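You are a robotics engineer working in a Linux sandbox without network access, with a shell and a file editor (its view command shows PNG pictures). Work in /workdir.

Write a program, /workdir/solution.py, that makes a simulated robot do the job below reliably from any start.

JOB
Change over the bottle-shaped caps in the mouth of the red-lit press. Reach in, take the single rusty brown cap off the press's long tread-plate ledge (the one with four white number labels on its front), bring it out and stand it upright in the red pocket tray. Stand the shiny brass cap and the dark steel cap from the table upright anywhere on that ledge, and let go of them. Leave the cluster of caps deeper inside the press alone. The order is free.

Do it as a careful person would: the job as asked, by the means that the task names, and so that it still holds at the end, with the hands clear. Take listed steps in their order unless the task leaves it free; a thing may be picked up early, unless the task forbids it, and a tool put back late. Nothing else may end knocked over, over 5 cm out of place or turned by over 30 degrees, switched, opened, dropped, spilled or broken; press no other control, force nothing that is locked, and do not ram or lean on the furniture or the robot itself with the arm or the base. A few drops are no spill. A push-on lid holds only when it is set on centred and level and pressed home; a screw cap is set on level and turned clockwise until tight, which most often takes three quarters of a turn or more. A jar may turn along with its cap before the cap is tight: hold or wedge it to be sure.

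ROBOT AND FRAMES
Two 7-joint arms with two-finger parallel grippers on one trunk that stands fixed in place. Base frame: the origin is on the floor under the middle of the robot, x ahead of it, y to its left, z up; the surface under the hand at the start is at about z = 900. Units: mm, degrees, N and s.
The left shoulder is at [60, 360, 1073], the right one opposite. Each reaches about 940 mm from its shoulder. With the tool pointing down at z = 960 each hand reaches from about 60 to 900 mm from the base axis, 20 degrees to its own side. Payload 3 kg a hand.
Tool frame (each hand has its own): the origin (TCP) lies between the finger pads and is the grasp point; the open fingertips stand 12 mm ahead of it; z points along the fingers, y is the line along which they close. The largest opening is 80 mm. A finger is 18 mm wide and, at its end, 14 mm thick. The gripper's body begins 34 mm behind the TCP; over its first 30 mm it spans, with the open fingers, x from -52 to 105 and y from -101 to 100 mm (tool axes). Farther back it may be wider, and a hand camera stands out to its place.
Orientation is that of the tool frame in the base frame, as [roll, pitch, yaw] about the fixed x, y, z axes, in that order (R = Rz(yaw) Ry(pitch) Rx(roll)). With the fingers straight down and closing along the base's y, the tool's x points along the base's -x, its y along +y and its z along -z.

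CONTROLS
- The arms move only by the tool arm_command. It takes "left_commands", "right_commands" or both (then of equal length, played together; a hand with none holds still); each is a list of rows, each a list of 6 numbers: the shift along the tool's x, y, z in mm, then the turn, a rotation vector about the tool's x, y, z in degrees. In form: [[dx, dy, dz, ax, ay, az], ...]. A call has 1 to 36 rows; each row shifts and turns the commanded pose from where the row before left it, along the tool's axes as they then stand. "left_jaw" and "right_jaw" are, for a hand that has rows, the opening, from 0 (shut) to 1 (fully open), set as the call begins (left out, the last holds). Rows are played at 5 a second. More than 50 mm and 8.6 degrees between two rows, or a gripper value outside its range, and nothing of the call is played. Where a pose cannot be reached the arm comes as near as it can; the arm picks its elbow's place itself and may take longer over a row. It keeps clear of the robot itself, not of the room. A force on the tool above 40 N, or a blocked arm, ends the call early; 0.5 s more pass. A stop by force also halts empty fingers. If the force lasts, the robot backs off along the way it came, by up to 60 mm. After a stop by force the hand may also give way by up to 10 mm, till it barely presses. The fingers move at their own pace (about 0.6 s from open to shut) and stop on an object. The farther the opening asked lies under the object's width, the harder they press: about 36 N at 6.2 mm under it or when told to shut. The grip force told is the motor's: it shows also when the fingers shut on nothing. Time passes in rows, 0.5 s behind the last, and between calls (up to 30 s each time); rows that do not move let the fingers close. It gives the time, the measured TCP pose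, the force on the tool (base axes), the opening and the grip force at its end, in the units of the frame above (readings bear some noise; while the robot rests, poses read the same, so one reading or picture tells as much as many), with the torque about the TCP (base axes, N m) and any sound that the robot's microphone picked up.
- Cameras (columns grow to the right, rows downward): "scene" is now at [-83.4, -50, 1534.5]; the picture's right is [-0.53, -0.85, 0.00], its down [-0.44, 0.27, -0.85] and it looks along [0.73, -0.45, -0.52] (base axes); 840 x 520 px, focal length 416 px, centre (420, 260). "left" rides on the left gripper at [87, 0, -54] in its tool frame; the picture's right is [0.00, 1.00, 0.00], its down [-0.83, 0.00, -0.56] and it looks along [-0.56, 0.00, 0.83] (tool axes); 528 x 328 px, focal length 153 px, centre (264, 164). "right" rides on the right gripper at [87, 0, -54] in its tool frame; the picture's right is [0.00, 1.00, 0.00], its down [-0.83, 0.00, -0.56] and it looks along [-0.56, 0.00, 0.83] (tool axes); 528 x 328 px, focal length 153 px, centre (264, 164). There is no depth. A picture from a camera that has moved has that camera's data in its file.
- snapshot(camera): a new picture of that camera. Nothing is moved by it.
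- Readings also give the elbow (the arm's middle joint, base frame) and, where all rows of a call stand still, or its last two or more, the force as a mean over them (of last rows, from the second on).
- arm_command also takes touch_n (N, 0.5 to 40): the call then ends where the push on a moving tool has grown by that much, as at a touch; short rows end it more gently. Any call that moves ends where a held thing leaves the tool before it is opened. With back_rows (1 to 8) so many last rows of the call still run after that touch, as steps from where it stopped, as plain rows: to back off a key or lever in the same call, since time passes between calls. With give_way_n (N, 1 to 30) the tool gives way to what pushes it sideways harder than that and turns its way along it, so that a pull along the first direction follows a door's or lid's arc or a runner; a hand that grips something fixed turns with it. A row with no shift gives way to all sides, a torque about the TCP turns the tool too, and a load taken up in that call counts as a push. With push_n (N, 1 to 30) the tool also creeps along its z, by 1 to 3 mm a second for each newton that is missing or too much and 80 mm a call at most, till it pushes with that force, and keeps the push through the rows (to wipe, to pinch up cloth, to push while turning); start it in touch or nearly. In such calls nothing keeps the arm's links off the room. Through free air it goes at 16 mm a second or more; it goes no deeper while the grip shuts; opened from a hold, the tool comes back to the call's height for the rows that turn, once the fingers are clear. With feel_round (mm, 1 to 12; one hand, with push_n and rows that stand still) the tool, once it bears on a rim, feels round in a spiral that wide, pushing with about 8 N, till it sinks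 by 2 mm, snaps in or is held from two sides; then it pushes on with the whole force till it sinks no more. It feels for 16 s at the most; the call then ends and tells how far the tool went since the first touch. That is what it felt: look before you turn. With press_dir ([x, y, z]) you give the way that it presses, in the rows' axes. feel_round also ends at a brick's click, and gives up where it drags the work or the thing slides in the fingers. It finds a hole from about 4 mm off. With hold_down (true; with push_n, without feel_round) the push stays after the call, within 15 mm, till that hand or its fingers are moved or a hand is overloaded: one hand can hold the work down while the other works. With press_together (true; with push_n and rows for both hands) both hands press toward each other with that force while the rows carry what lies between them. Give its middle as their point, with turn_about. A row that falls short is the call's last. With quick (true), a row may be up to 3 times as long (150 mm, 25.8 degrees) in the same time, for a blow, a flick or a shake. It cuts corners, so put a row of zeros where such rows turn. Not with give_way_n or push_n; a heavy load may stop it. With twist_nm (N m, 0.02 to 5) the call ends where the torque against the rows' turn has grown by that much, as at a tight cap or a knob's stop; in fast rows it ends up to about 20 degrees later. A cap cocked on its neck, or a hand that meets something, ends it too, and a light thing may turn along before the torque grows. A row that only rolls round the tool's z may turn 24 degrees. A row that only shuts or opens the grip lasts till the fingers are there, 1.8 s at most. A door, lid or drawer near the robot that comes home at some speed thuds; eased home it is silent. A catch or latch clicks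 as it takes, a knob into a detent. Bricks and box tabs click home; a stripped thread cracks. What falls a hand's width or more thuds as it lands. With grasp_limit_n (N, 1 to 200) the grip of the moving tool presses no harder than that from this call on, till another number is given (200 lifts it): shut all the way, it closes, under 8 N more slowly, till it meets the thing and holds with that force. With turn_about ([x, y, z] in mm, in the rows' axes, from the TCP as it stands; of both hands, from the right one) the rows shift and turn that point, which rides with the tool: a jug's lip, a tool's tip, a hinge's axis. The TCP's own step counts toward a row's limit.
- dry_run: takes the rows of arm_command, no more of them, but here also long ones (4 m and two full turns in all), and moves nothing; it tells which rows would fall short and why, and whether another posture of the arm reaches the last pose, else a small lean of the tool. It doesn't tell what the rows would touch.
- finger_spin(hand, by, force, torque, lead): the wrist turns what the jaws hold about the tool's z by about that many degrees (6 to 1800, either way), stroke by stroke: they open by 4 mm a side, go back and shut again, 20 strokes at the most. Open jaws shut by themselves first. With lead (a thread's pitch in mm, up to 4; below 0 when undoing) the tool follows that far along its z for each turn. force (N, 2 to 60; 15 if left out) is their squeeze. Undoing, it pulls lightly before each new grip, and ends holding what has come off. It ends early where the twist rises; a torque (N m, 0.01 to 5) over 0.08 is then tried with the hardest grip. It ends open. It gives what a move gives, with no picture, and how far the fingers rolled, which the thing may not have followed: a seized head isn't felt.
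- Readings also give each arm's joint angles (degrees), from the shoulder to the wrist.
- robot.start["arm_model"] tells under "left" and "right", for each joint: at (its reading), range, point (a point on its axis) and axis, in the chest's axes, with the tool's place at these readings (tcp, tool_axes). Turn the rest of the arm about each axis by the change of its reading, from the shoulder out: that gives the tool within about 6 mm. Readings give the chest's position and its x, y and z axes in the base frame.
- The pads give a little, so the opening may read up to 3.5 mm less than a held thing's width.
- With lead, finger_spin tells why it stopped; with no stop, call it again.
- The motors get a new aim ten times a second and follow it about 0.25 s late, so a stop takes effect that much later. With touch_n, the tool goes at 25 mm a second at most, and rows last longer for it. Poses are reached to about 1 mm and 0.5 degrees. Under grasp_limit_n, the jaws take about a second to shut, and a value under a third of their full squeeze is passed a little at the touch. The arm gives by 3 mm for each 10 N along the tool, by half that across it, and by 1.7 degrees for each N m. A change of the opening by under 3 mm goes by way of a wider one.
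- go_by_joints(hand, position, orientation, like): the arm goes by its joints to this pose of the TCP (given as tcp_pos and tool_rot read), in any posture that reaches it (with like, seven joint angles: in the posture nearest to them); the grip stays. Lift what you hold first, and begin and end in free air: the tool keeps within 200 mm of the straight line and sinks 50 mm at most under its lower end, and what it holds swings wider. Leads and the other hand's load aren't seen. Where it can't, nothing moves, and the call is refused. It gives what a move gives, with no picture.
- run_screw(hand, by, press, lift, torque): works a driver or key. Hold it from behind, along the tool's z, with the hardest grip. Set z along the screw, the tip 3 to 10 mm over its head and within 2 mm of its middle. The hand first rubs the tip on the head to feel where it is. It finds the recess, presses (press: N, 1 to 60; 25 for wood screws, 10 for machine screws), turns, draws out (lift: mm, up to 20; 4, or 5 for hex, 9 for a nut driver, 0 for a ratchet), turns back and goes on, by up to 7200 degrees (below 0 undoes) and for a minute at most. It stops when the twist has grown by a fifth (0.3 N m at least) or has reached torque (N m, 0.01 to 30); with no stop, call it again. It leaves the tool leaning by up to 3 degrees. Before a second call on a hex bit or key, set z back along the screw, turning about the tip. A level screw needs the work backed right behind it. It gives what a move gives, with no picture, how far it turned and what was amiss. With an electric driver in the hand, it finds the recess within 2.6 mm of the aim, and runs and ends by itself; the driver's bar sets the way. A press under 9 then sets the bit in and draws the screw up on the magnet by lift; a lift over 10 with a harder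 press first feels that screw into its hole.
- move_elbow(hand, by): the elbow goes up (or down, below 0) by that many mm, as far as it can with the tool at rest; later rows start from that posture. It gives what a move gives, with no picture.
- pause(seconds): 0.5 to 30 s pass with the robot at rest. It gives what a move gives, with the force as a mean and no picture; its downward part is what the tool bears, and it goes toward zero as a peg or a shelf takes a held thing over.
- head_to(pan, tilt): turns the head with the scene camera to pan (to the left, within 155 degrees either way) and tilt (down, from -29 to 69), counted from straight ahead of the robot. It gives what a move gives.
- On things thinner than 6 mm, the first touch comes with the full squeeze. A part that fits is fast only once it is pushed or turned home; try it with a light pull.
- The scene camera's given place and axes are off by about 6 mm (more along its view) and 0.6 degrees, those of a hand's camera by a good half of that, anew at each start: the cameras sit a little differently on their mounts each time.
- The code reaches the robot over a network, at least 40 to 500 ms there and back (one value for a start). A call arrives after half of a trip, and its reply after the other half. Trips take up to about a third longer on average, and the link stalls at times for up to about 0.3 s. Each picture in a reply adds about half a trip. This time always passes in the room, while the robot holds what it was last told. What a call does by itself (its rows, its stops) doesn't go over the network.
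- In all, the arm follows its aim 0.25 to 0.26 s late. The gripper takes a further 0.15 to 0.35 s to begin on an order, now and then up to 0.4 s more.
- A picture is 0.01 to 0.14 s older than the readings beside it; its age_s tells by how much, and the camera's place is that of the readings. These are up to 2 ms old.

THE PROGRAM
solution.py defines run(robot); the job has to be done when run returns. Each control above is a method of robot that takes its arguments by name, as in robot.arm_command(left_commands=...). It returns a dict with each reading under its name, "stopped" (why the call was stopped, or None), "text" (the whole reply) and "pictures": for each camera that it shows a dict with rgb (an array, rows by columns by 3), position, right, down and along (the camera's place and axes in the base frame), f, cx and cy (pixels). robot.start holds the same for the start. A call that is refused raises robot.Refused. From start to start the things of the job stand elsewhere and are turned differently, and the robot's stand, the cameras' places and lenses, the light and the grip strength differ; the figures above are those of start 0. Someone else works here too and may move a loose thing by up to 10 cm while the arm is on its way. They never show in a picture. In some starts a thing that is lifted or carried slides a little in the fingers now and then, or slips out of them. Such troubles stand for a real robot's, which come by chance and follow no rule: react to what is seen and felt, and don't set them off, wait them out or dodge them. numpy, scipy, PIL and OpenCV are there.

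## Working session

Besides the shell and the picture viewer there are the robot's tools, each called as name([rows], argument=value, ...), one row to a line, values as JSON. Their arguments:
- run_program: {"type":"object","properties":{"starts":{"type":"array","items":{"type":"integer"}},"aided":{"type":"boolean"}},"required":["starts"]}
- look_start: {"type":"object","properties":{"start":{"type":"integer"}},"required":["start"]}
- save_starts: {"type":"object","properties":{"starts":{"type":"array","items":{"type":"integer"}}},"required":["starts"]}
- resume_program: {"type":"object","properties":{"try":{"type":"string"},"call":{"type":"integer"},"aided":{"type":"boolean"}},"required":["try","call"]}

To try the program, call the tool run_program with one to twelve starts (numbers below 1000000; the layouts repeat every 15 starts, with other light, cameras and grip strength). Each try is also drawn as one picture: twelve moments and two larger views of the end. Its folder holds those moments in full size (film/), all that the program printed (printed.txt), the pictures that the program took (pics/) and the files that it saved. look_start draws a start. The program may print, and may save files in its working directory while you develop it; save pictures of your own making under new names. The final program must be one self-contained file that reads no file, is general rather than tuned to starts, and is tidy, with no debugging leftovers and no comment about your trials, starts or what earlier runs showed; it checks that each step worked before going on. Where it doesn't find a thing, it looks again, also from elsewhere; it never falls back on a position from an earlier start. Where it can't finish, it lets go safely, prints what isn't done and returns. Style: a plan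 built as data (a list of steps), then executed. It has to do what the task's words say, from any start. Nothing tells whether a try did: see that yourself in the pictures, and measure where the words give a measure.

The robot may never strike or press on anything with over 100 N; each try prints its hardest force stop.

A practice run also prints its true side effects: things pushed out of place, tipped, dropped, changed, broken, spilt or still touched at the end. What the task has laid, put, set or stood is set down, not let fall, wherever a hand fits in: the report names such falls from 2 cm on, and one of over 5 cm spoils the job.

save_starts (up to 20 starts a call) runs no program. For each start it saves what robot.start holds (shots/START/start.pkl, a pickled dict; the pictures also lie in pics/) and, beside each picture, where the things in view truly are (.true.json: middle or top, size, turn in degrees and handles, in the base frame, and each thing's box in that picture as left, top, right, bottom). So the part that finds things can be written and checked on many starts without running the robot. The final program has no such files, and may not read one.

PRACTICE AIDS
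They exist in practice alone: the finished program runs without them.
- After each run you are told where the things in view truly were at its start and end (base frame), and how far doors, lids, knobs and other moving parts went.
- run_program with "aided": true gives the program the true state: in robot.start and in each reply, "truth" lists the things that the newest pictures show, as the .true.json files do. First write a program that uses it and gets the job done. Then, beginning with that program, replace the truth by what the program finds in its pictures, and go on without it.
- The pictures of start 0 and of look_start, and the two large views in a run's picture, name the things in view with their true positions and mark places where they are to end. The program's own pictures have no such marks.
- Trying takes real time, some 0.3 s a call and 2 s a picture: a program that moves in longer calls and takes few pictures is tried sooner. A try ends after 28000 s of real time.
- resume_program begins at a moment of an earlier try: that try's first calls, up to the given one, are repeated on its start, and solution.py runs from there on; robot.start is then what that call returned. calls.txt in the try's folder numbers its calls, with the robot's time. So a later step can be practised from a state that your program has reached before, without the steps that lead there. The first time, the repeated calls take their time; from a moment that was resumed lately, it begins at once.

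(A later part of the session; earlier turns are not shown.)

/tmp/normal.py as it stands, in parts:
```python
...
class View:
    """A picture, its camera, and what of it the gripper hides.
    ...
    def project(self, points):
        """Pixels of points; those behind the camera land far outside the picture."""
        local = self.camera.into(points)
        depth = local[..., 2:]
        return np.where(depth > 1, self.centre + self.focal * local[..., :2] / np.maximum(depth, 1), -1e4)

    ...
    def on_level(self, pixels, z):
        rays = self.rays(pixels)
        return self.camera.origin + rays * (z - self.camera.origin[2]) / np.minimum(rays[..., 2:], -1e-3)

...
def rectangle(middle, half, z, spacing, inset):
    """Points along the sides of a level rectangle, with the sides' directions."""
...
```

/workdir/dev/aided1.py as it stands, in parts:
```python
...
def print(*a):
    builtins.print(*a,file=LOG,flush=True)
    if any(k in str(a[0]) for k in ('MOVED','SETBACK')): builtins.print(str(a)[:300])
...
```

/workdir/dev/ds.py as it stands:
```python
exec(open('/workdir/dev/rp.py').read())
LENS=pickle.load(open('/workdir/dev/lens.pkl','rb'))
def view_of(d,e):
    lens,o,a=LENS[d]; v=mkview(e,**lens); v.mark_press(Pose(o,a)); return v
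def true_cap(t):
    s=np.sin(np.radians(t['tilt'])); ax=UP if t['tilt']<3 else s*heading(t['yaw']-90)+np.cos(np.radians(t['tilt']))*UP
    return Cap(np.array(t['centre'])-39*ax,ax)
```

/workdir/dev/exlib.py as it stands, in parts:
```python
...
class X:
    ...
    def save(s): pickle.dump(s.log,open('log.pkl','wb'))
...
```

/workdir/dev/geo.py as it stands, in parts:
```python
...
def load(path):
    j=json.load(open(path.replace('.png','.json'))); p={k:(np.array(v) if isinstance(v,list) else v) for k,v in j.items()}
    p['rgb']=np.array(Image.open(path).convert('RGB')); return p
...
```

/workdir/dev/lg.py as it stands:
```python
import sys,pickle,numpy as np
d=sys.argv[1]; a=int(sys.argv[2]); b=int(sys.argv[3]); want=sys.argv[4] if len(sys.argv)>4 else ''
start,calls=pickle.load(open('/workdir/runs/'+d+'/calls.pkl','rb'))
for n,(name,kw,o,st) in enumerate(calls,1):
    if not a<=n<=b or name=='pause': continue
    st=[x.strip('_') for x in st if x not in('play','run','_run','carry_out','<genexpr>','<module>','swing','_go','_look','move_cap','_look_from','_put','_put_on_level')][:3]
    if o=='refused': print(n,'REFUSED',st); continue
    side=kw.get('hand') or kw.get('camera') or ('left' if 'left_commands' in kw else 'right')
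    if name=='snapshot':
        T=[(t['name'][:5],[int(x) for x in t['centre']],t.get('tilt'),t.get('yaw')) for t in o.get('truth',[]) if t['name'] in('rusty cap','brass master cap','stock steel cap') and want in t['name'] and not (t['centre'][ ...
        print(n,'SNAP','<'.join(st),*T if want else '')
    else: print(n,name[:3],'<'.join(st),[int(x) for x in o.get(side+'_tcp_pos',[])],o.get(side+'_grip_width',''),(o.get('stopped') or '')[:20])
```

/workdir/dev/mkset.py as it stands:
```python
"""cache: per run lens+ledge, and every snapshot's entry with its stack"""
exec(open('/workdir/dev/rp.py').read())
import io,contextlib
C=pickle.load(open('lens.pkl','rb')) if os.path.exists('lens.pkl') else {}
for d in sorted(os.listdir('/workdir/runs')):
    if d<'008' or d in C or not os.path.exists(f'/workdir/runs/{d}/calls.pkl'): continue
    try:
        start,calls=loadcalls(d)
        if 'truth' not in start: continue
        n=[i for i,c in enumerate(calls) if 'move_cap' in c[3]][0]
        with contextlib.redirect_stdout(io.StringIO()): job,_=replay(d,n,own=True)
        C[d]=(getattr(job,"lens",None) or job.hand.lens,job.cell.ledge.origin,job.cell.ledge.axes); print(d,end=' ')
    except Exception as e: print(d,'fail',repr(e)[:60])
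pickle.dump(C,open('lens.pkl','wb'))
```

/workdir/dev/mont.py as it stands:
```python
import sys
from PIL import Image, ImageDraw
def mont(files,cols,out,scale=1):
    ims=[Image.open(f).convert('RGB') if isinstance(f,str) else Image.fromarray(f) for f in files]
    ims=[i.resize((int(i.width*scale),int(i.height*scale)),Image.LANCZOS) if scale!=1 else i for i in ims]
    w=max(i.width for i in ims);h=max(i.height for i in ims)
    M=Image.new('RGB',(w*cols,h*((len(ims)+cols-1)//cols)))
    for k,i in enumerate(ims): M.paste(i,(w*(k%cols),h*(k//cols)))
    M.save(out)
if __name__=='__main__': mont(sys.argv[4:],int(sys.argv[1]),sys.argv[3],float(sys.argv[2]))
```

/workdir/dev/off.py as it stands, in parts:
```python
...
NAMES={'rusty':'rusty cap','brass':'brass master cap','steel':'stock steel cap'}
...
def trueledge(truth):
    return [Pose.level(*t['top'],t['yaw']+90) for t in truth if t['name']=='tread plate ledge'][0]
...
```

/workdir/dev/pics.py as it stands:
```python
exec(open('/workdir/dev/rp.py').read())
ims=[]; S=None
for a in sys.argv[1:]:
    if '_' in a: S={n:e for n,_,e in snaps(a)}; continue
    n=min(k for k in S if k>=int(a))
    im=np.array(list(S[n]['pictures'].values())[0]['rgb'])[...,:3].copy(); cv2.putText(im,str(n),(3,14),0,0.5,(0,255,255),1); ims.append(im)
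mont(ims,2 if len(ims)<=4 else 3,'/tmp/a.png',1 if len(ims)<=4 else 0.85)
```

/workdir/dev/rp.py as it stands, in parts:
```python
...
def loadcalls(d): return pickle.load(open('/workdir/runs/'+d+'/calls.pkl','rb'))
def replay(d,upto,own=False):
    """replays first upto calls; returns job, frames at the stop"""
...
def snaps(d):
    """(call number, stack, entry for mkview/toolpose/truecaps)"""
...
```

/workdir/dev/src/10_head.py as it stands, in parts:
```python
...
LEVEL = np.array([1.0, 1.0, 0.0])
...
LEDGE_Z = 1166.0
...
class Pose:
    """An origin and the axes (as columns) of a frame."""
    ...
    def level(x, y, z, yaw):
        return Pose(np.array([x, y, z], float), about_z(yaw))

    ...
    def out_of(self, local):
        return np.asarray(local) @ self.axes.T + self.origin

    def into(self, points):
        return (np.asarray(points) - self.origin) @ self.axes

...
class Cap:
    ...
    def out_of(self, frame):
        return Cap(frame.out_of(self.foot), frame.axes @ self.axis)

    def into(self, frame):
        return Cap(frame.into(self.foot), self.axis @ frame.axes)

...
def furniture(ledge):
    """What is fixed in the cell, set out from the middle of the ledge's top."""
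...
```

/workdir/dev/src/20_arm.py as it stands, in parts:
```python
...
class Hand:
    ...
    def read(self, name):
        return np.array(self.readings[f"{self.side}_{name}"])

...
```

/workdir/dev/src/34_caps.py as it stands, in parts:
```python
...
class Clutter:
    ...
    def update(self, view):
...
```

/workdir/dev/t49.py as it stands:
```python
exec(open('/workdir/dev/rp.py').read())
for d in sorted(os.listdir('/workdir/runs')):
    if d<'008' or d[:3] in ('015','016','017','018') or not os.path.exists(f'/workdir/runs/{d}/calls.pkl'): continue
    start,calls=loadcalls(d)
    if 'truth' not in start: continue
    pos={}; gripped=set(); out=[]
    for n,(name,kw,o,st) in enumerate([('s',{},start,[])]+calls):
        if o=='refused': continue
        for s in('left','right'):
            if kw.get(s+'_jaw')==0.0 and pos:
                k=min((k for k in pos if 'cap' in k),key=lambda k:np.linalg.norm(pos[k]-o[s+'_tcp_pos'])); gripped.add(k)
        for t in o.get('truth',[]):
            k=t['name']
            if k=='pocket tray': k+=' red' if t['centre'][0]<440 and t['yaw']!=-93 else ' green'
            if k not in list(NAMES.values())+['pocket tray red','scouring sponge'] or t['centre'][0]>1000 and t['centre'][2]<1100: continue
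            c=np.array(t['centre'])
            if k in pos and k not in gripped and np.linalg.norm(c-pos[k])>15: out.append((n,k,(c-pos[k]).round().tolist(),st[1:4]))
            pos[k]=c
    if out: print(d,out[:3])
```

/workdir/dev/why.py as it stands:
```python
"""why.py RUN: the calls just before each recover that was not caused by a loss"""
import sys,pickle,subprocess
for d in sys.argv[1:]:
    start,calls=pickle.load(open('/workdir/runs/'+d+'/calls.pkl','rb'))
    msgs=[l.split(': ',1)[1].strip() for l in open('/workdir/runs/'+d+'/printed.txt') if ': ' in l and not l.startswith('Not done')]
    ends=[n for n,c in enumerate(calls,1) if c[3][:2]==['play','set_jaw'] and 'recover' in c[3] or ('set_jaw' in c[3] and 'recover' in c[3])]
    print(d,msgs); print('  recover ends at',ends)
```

```bash
cd /workdir/dev; cat > t50.py <<'E'
exec(open('/workdir/dev/rp.py').read())
R=[];G=[]
for d in sorted(os.listdir('/workdir/runs')):
    if d<'010' or d[:3] in ('015','016','017','018') or not os.path.exists(f'/workdir/runs/{d}/calls.pkl'): continue
    start,calls=loadcalls(d)
    if 'truth' not in start: continue
    T={}; cur=None; ld=trueledge(start['truth']); lost=None; prev=start
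    for n,(name,kw,o,st) in enumerate(calls,1):
        if o=='refused': continue
        for t in o.get('truth',[]):
            if t['name'] in NAMES.values() and not (t['centre'][0]>1000 and t['centre'][2]<1100 and t['name']=='rusty cap'):
                T[t['name']]=t
                if lost and lost['name']==t['name'] and n>lost['n']+1:
                    lost['land']=np.array(t['centre'])-ld.origin*LEVEL; lost['tilt']=t['tilt']
        for s in('left','right'):
            if kw.get(s+'_jaw')==0.0 and not cur and 'grip' in st:
                p=np.array(o[s+'_tcp_pos']); t=min(T.values(),key=lambda t:np.linalg.norm(p-t['centre']))
                cur=dict(s=s,name=t['name'],lying=t['tilt']>45,d=d); lost=None
        if 'move_cap' in st and lost and 'land' in lost and '_inspect' not in st and '_search' not in st: lost=None
        if cur and cur['s']+'_grip_width' in o:
            s=cur['s']
            if o[s+'_grip_width']<8:
                cur.update(n=n,at=np.array(o[s+'_tcp_pos'])-ld.origin*LEVEL,frm=np.array(prev[s+'_tcp_pos'])-ld.origin*LEVEL,how=name[:3],phase=[x for x in st if x in('_pick','_put_on_ledge','_put_on_table','_put_in_tray')][:1]); R.append(cur); lost=cur; G.append((d,cur['lying'],1)); cur=None
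            elif kw.get(s+'_jaw')==1.0: G.append((d,cur['lying'],0)); cur=None
        if 'right_tcp_pos' in o: prev=o
pickle.dump((R,G),open('/tmp/drops.pkl','wb'))
E
python t50.py; cat > t51.py <<'E'
import pickle,numpy as np,collections
R,G=pickle.load(open('/tmp/drops.pkl','rb'))
sl={r['d'] for r in R}; print(len(R),'losses in',len(sl),'runs of',len({g[0] for g in G}))
for ly in (False,True): g=[x[2] for x in G if x[0] in sl and x[1]==ly]; print('lying' if ly else 'standing',len(g),'lost',sum(g))
C=collections.defaultdict(list)
for r in R:
    dist=np.linalg.norm((r['land']-r['at'])[:2]) if 'land' in r else 999
    C[(r['lying'],r['how'],str(r['phase']))].append((int(dist),int(r['at'][2]-900)))
for k,v in sorted(C.items()): print(k,len(v),sorted(v))
E
python t51.py
```

```text
114 losses in 28 runs of 68
standing 121 lost 50
lying 123 lost 64
(False, 'arm', "['_pick']") 13 [(1, 87), (35, 156), (35, 157), (38, 154), (50, 422), (54, 352), (67, 156), (67, 156), (76, 157), (89, 154), (97, 156), (142, 157), (150, 424)]
(False, 'go_', "['_put_in_tray']") 4 [(119, 298), (122, 285), (188, 296), (289, 289)]
(False, 'go_', "['_put_on_ledge']") 33 [(34, 249), (41, 240), (41, 270), (43, 215), (44, 385), (57, 262), (80, 358), (120, 412), (124, 412), (138, 365), (139, 382), (143, 412), (189, 273), (192, 368), (207, 313), (213, 314), (237, 421), (253, 399), (254, 339), (263, 421), (278, 399), (283, 415), (287, 422), (298, 412), (320, 313), (323, 420), (343, 344), (413, 311), (418, 311), (434, 421), (479, 417), (597, 421), (1036, 295)]
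(True, 'arm', "['_pick']") 29 [(3, 55), (4, 55), (4, 61), (4, 65), (4, 66), (8, 63), (9, 58), (12, 59), (12, 60), (12, 61), (12, 65), (13, 61), (13, 66), (15, 68), (16, 161), (18, 66), (22, 66), (24, 67), (26, 64), (50, 48), (52, 146), (55, 67), (67, 158), (77, 127), (90, 24), (99, 158), (107, 48), (107, 152), (126, 146)]
(True, 'arm', "['_put_on_ledge']") 2 [(32, 356), (75, 357)]
(True, 'arm', "['_put_on_table']") 3 [(12, 92), (56, 70), (178, 92)]
(True, 'go_', "['_put_on_ledge']") 16 [(21, 403), (64, 471), (71, 207), (101, 397), (108, 428), (119, 374), (177, 361), (191, 360), (214, 347), (240, 369), (240, 402), (272, 443), (292, 401), (294, 402), (362, 349), (376, 345)]
(True, 'go_', "['_put_on_table']") 14 [(17, 109), (43, 109), (60, 118), (70, 164), (90, 218), (98, 164), (106, 152), (107, 162), (144, 108), (148, 168), (166, 163), (186, 288), (256, 201), (398, 262)]
```

```bash
cd /workdir/dev; python t49.py | grep "^020" | cut -c1-200; cat > t52.py <<'E'
exec(open('/workdir/dev/off.py').read())
R,G=pickle.load(open('/tmp/drops.pkl','rb'))
im=np.full((900,1500,3),255,np.uint8)
def px(p): return (int(750-p[1]*0.75),int(200-p[0]*0.75))
for b in furniture(Pose.level(0,0,LEDGE_Z,0))[1:]:
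    lo,hi=b.centre.origin-b.half,b.centre.origin+b.half; cv2.rectangle(im,px(lo),px(hi),(160,160,160),1)
cv2.line(im,px((-680,-900)),px((-680,900)),(0,0,0),1)
for r in R:
    if 'land' not in r: cv2.circle(im,px(r['at']),7,(0,0,0),2); continue
    h=r['at'][2]-900; c=(255,0,0) if h>300 else (255,150,0) if h>190 else (0,160,0)
    cv2.line(im,px(r['at']),px(r['land']),c,1); cv2.circle(im,px(r['land']),4,(0,0,255) if r['land'][2]>1100 else c,-1)
Image.fromarray(im).save('/tmp/a.png')
E
python t52.py
```

```text
(no output)
```

View /tmp/a.png

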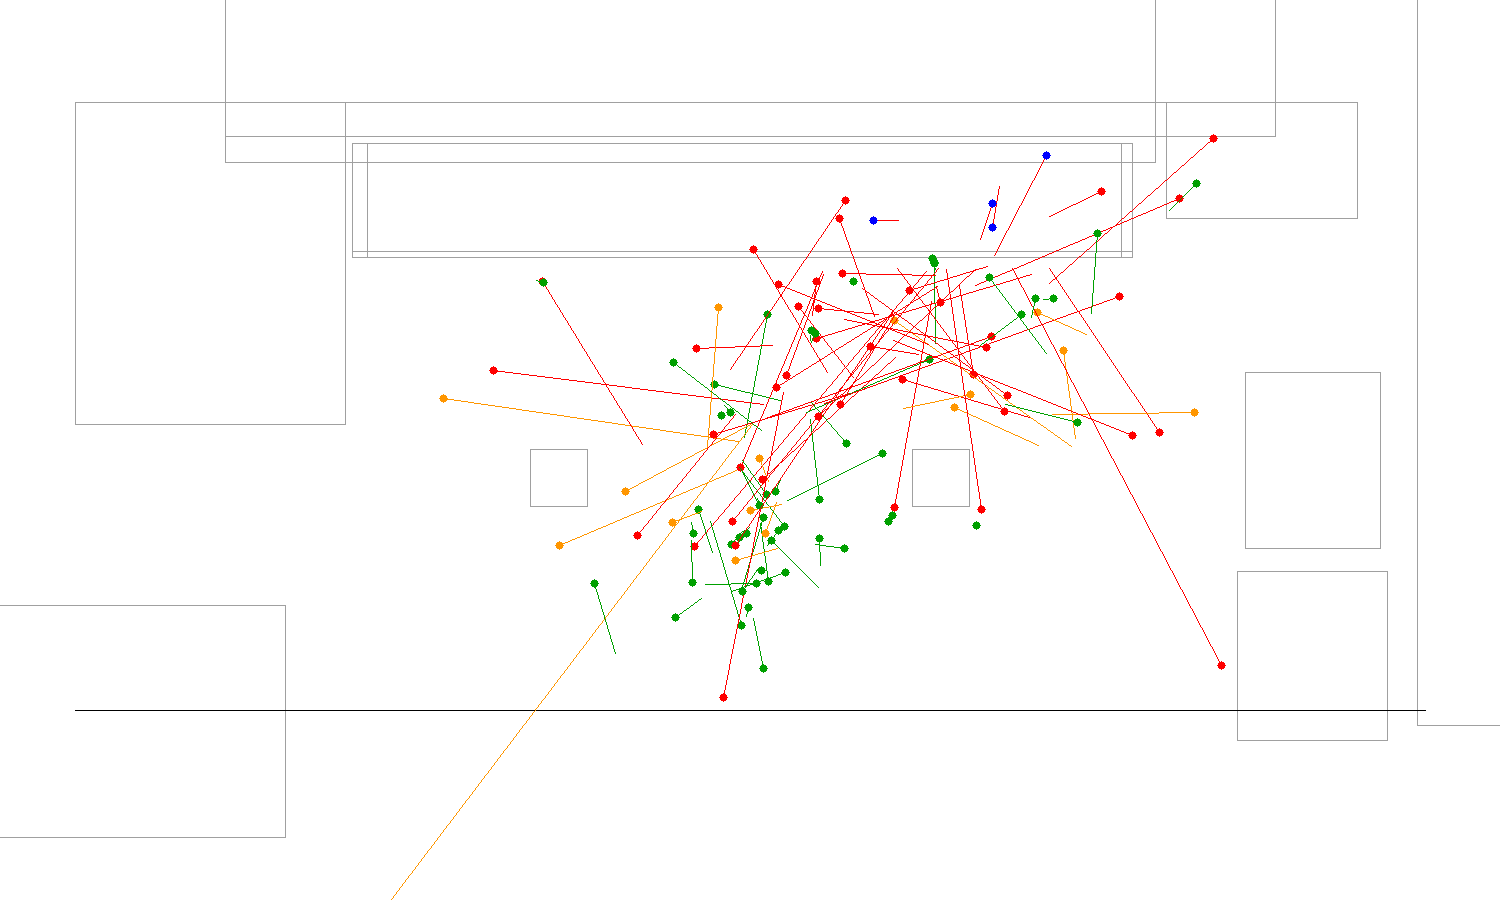

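```bash
cd /workdir/dev; cat ../runs/01[1-49]_*/printed.txt ../runs/020_*/printed.txt | grep ": " | sed 's/^[^:]*: //' | cut -c1-60 | sort | uniq -c | sort -rn | head -20; python drops.py $(ls ../runs | grep "^01[3459]\|^020") | grep -o "\[slid[^w]*tilt [0-9]*\]" | awk '{print $NF}' | sort -n | uniq -c | tr '\n' ' '; python drops.py $(ls ../runs | grep "^01[349]\|^020") | grep slid | cut -c1-170 | head -24
```

```text
    102 the fingers are empty
     55 the arm finds no way there
     29 it is nowhere to be seen
     21 stopped (left hand): the force on the tool passed its limit 
     18 the cap slid down to its neck, and was set back
      9 the fingers met something beside the cap
      9 the cap is not where it was
      6 the cap did not come to rest where it should
      4 the steel cap is not known to stand on the ledge
      3 the fingers did not close on the cap's body
      2 the tray or the ledge is not to be seen
      2 the rusty cap is not known to stand in the tray; the brass c
      1 the rusty cap is not known to stand in the tray
      1 the cap slid in the fingers
      1 the brass cap is not known to stand on the ledge
      1 stopped (left hand): the arm was blocked; the commanded pose
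     10 0]       9 1]       2 2]       4 3]       1 8]       1 13]       1 28]       1 39]       1 61]       1 69]       1 76]       1 82]       1 85]      79 90]       1 91]       1 95]       1 104]       1 106]       1 127]       1 148]       1 165]   27 rusty tilt 0 mid [-5.  0.  4.] tooltilt 45 w 35.5 -> [slid@28 [-22.  -0.  26.] tilt 0] released 6s z 1246
  82 stock tilt 0 mid [-4.  0.  5.] tooltilt 45 w 36.9 -> [slid@87 [145. -84. 322.] tilt 90] LOST 9.7s go_ at ledge+ [-251. -156.   48.]
  28 rusty tilt 0 mid [-6. -0.  3.] tooltilt 45 w 35.2 -> [slid@30 [-41.  -2. 115.] tilt 0] LOST 3.7s arm at ledge+ [ -52. -308.  156.]
  84 stock tilt 0 mid [-5. -0.  4.] tooltilt 45 w 36.3 -> [slid@85 [-25.   0.  24.] tilt 1] released 6s z 980
  106 stock tilt 0 mid [-5. -0.  4.] tooltilt 45 w 36.0 -> [slid@108 [-31. -42. 156.] tilt 90] LOST 3.6s arm at ledge+ [-604.  180. -110.]
  130 stock tilt 90 mid [9. 0. 6.] tooltilt 0 w 36.4 -> [slid@135 [-5. -0.  1.] tilt 90] released 19s z 925
  158 stock tilt 90 mid [ 1.  1. 10.] tooltilt 48 w 36.6 -> [slid@163 [-30. -47. 378.] tilt 90] LOST 8.8s go_ at ledge+ [-194.  -30.  131.]
  185 stock tilt 90 mid [13.  0. 25.] tooltilt 48 w 36.9 -> [slid@212 [43. 31. 21.] tilt 90] LOST 48.4s arm at ledge+ [ -27. -198.   90.]
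  56 stock tilt 0 mid [-3.  0.  4.] tooltilt 45 w 36.6 -> [slid@58 [-72. -60. 117.] tilt 90] LOST 3.6s arm at ledge+ [-557.   -4. -109.]
  79 stock tilt 90 mid [-7.  0.  5.] tooltilt 12 w 36.7 -> [slid@84 [-5. -1.  2.] tilt 0] [slid@92 [-2.  1. -3.] tilt 0] released 24s z 954
  103 stock tilt 0 mid [-4.  0.  4.] tooltilt 45 w 36.0 -> [slid@110 [-436.  147.  125.] tilt 90] LOST 14.6s go_ at ledge+ [ -91. -400.  155.]
  138 stock tilt 90 mid [-7. -0.  7.] tooltilt 0 w 36.5 -> [slid@144 [-46.  45. 140.] tilt 90] LOST 10.9s go_ at ledge+ [-271.  -83. -101.]
  186 brass tilt 0 mid [-5. -0.  3.] tooltilt 45 w 37.0 -> [slid@192 [-82. -85. 350.] tilt 90] LOST 10.4s go_ at ledge+ [-155. -166.   99.]
  256 brass tilt 90 mid [-16.   0.   5.] tooltilt 0 w 36.5 -> [slid@261 [122. -11. 131.] tilt 76] LOST 9.4s go_ at ledge+ [-292.  -81. -103.]
  280 brass tilt 76 mid [19.  0. -2.] tooltilt 0 w 36.8 -> [slid@291 [-4.  0.  9.] tilt 90] released 23s z 925
  308 brass tilt 90 mid [-9.  0.  8.] tooltilt 12 w 36.9 -> [slid@317 [-28.  21. 180.] tilt 90] LOST 15.4s arm at ledge+ [-284.  -76. -173.]
  93 brass tilt 0 mid [-5.  0.  4.] tooltilt 45 w 35.3 -> [slid@94 [-30.   1.  28.] tilt 3] released 5s z 987
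  85 brass tilt 0 mid [-4.  0.  4.] tooltilt 45 w 35.2 -> [slid@86 [-30.  -0.  28.] tilt 0] released 6s z 986
  57 stock tilt 0 mid [-5. -0.  4.] tooltilt 45 w 36.3 -> [slid@58 [-26.  -0.  28.] tilt 0] released 6s z 983
  83 brass tilt 0 mid [-5. -0.  3.] tooltilt 45 w 36.5 -> [slid@88 [-266.  -62.  154.] tilt 90] LOST 9.6s go_ at ledge+ [-299.   -1.    8.]
  58 stock tilt 0 mid [-4.  0.  5.] tooltilt 45 w 36.9 -> [slid@63 [-42. -63. 216.] tilt 90] LOST 8.8s go_ at ledge+ [-376.  -24.  -16.]
  83 stock tilt 90 mid [-7.  0.  9.] tooltilt 28 w 36.9 -> [slid@89 [-244.  185.  226.] tilt 69] LOST 11.1s go_ at ledge+ [-114. -301.  136.]
  56 stock tilt 0 mid [-4. -0.  5.] tooltilt 45 w 36.0 -> [slid@62 [-75. 113. 244.] tilt 72] [slid@63 [-207.  186.  -21.] tilt 90] LOST 12.8s go_ at ledge+ [-136. -241.  
  112 stock tilt 90 mid [-2. -1. 19.] tooltilt 20 w 34.3 -> [slid@113 [-10.  -3.  16.] tilt 90] LOST 1.2s arm at ledge+ [-423. -192. -211.]
```

```bash
cd /workdir/dev; python mkset.py > /dev/null 2>&1; python why.py 020_start152 | tail -1; python lg.py 020_start152 18 30 | cut -c1-100; python lg.py 020_start152 60 130 steel | grep SNAP | cut -c1-100 | tail -12
```

```text
  recover ends at [23, 78, 100, 124, 132, 140, 148, 156, 158, 174, 209, 250, 273, 299, 324, 372, 380, 388, 390, 401, 409, 417, 419, 427, 435, 443, 445]
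18 go_ go_by_joints<survey<measure_ledge [575, -355, 1094] 79.8 
19 go_ go_by_joints<survey<measure_ledge [654, -269, 1317] 79.8 
21 SNAP survey<measure_ledge
22 arm glide<recover [654, -270, 1316] 79.8 
23 arm set_jaw<recover [654, -270, 1316] 79.8 
24 go_ go_by_joints<inspect<locate [843, -436, 1304] 79.8 
26 SNAP inspect<locate
27 go_ go_by_joints<survey<search [731, -328, 1322] 79.8 
29 SNAP survey<search<locate
30 go_ go_by_joints<inspect<search [747, -343, 1326] 79.8 
85 SNAP inspect<locate ('stock', [287, 18, 939], 0, 168.0)
88 SNAP pick ('stock', [287, 18, 939], 0, 168.0)
91 SNAP close_on_standing<pick ('stock', [287, 18, 939], 0, 168.0)
97 SNAP check_hold<pick ('stock', [218, 31, 1048], 0, 169.0)
103 SNAP survey<search<locate ('stock', [234, -628, 918], 90, 83.0)
108 SNAP survey<search<locate ('stock', [234, -628, 918], 90, 83.0)
113 SNAP survey<search<locate ('stock', [234, -628, 918], 90, 83.0)
116 SNAP survey<search<locate ('stock', [234, -628, 918], 90, 83.0)
119 SNAP inspect<search<locate ('stock', [234, -628, 918], 90, 83.0)
122 SNAP inspect<search<locate ('stock', [234, -628, 918], 90, 83.0)
127 SNAP inspect<locate ('stock', [234, -628, 918], 90, 83.0)
130 SNAP inspect<locate ('stock', [234, -628, 918], 90, 83.0)
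```

```bash
cd /workdir/dev; python pics.py 020_start152 21 26 116 119 122 113; cat > t53.py <<'E'
exec(open('/workdir/dev/rp.py').read())
import io,contextlib
with contextlib.redirect_stdout(io.StringIO()): job,fr=replay('020_start152',21,own=True)
print(job.cell.caps, job.cell.ledge.origin)
E
python t53.py
```

```text
{'brass': Cap(foot=array([ 268.54, -114.67,  900.  ]), axis=array([0., 0., 1.])), 'steel': Cap(foot=array([288.96,  17.02, 900.  ]), axis=array([0., 0., 1.])), 'rusty': Cap(foot=array([ 938.1 , -471.18, 1166.  ]), axis=array([0., 0., 1.]))} [ 855.57    0.98 1166.  ]
```

View /tmp/a.png

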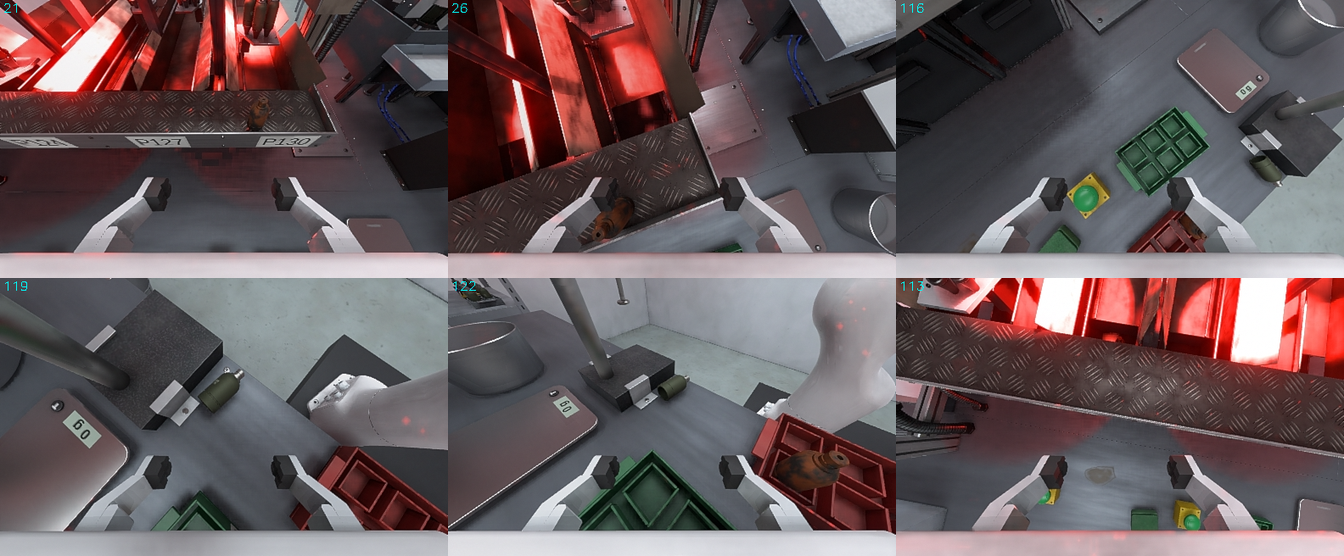

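```bash
cd /workdir/dev; cat > t54.py <<'E'
exec(open('/workdir/dev/ds.py').read())
def draw(v,L,spans):
    im=v.rgb.astype(np.uint8).copy(); im=cv2.resize(im,None,fx=1.3,fy=1.3)
    for lo,hi in spans:
        C=np.array(list(product(*zip(lo,hi))),float); C[:,2]+=900-1166
        for i in range(8):
            for j in (1,2,4):
                if i&j==0:
                    P=v.project(L.out_of(np.linspace(C[i],C[i|j],12)))
                    P=P[P[:,0]>-3000]
                    if len(P)>1: cv2.polylines(im,[np.round((P+.5)*1.3).astype(np.int32)],False,(0,255,255),1)
    return im
SP=eval(sys.argv[1])
ims=[]
d='020_start152'; L=Pose(*LENS[d][1:]); S={n:e for n,_,e in snaps(d)}
for n in (119,122,116): ims.append(draw(view_of(d,S[n]),L,SP))
start,_=loadcalls('019_start141'); v=View(start['pictures']['scene']); im=draw(v,trueledge(start['truth']),SP); ims.append(np.ascontiguousarray(im[-426:,-686:]))
mont(ims,2,'/tmp/a.png',1)
v=view_of(d,S[119])
for name,p,z in (('base corners',[(150,11),(223,68),(152,152)],935),('edge',[(160,14),(300,148)],900)):
    print(name,L.into(v.on_level(np.array(p)/0.85,z))[:,:2].round())
E
python t54.py "[((-670,-805,0),(-500,-675,35)),((-560,-765,0),(-510,-715,330)),((-650,-785,150),(-510,-695,330))]"
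```

```text
base corners [[-668. -822.]
 [-666. -668.]
 [-508. -662.]]
edge [[-695. -850.]
 [-657. -496.]]
```

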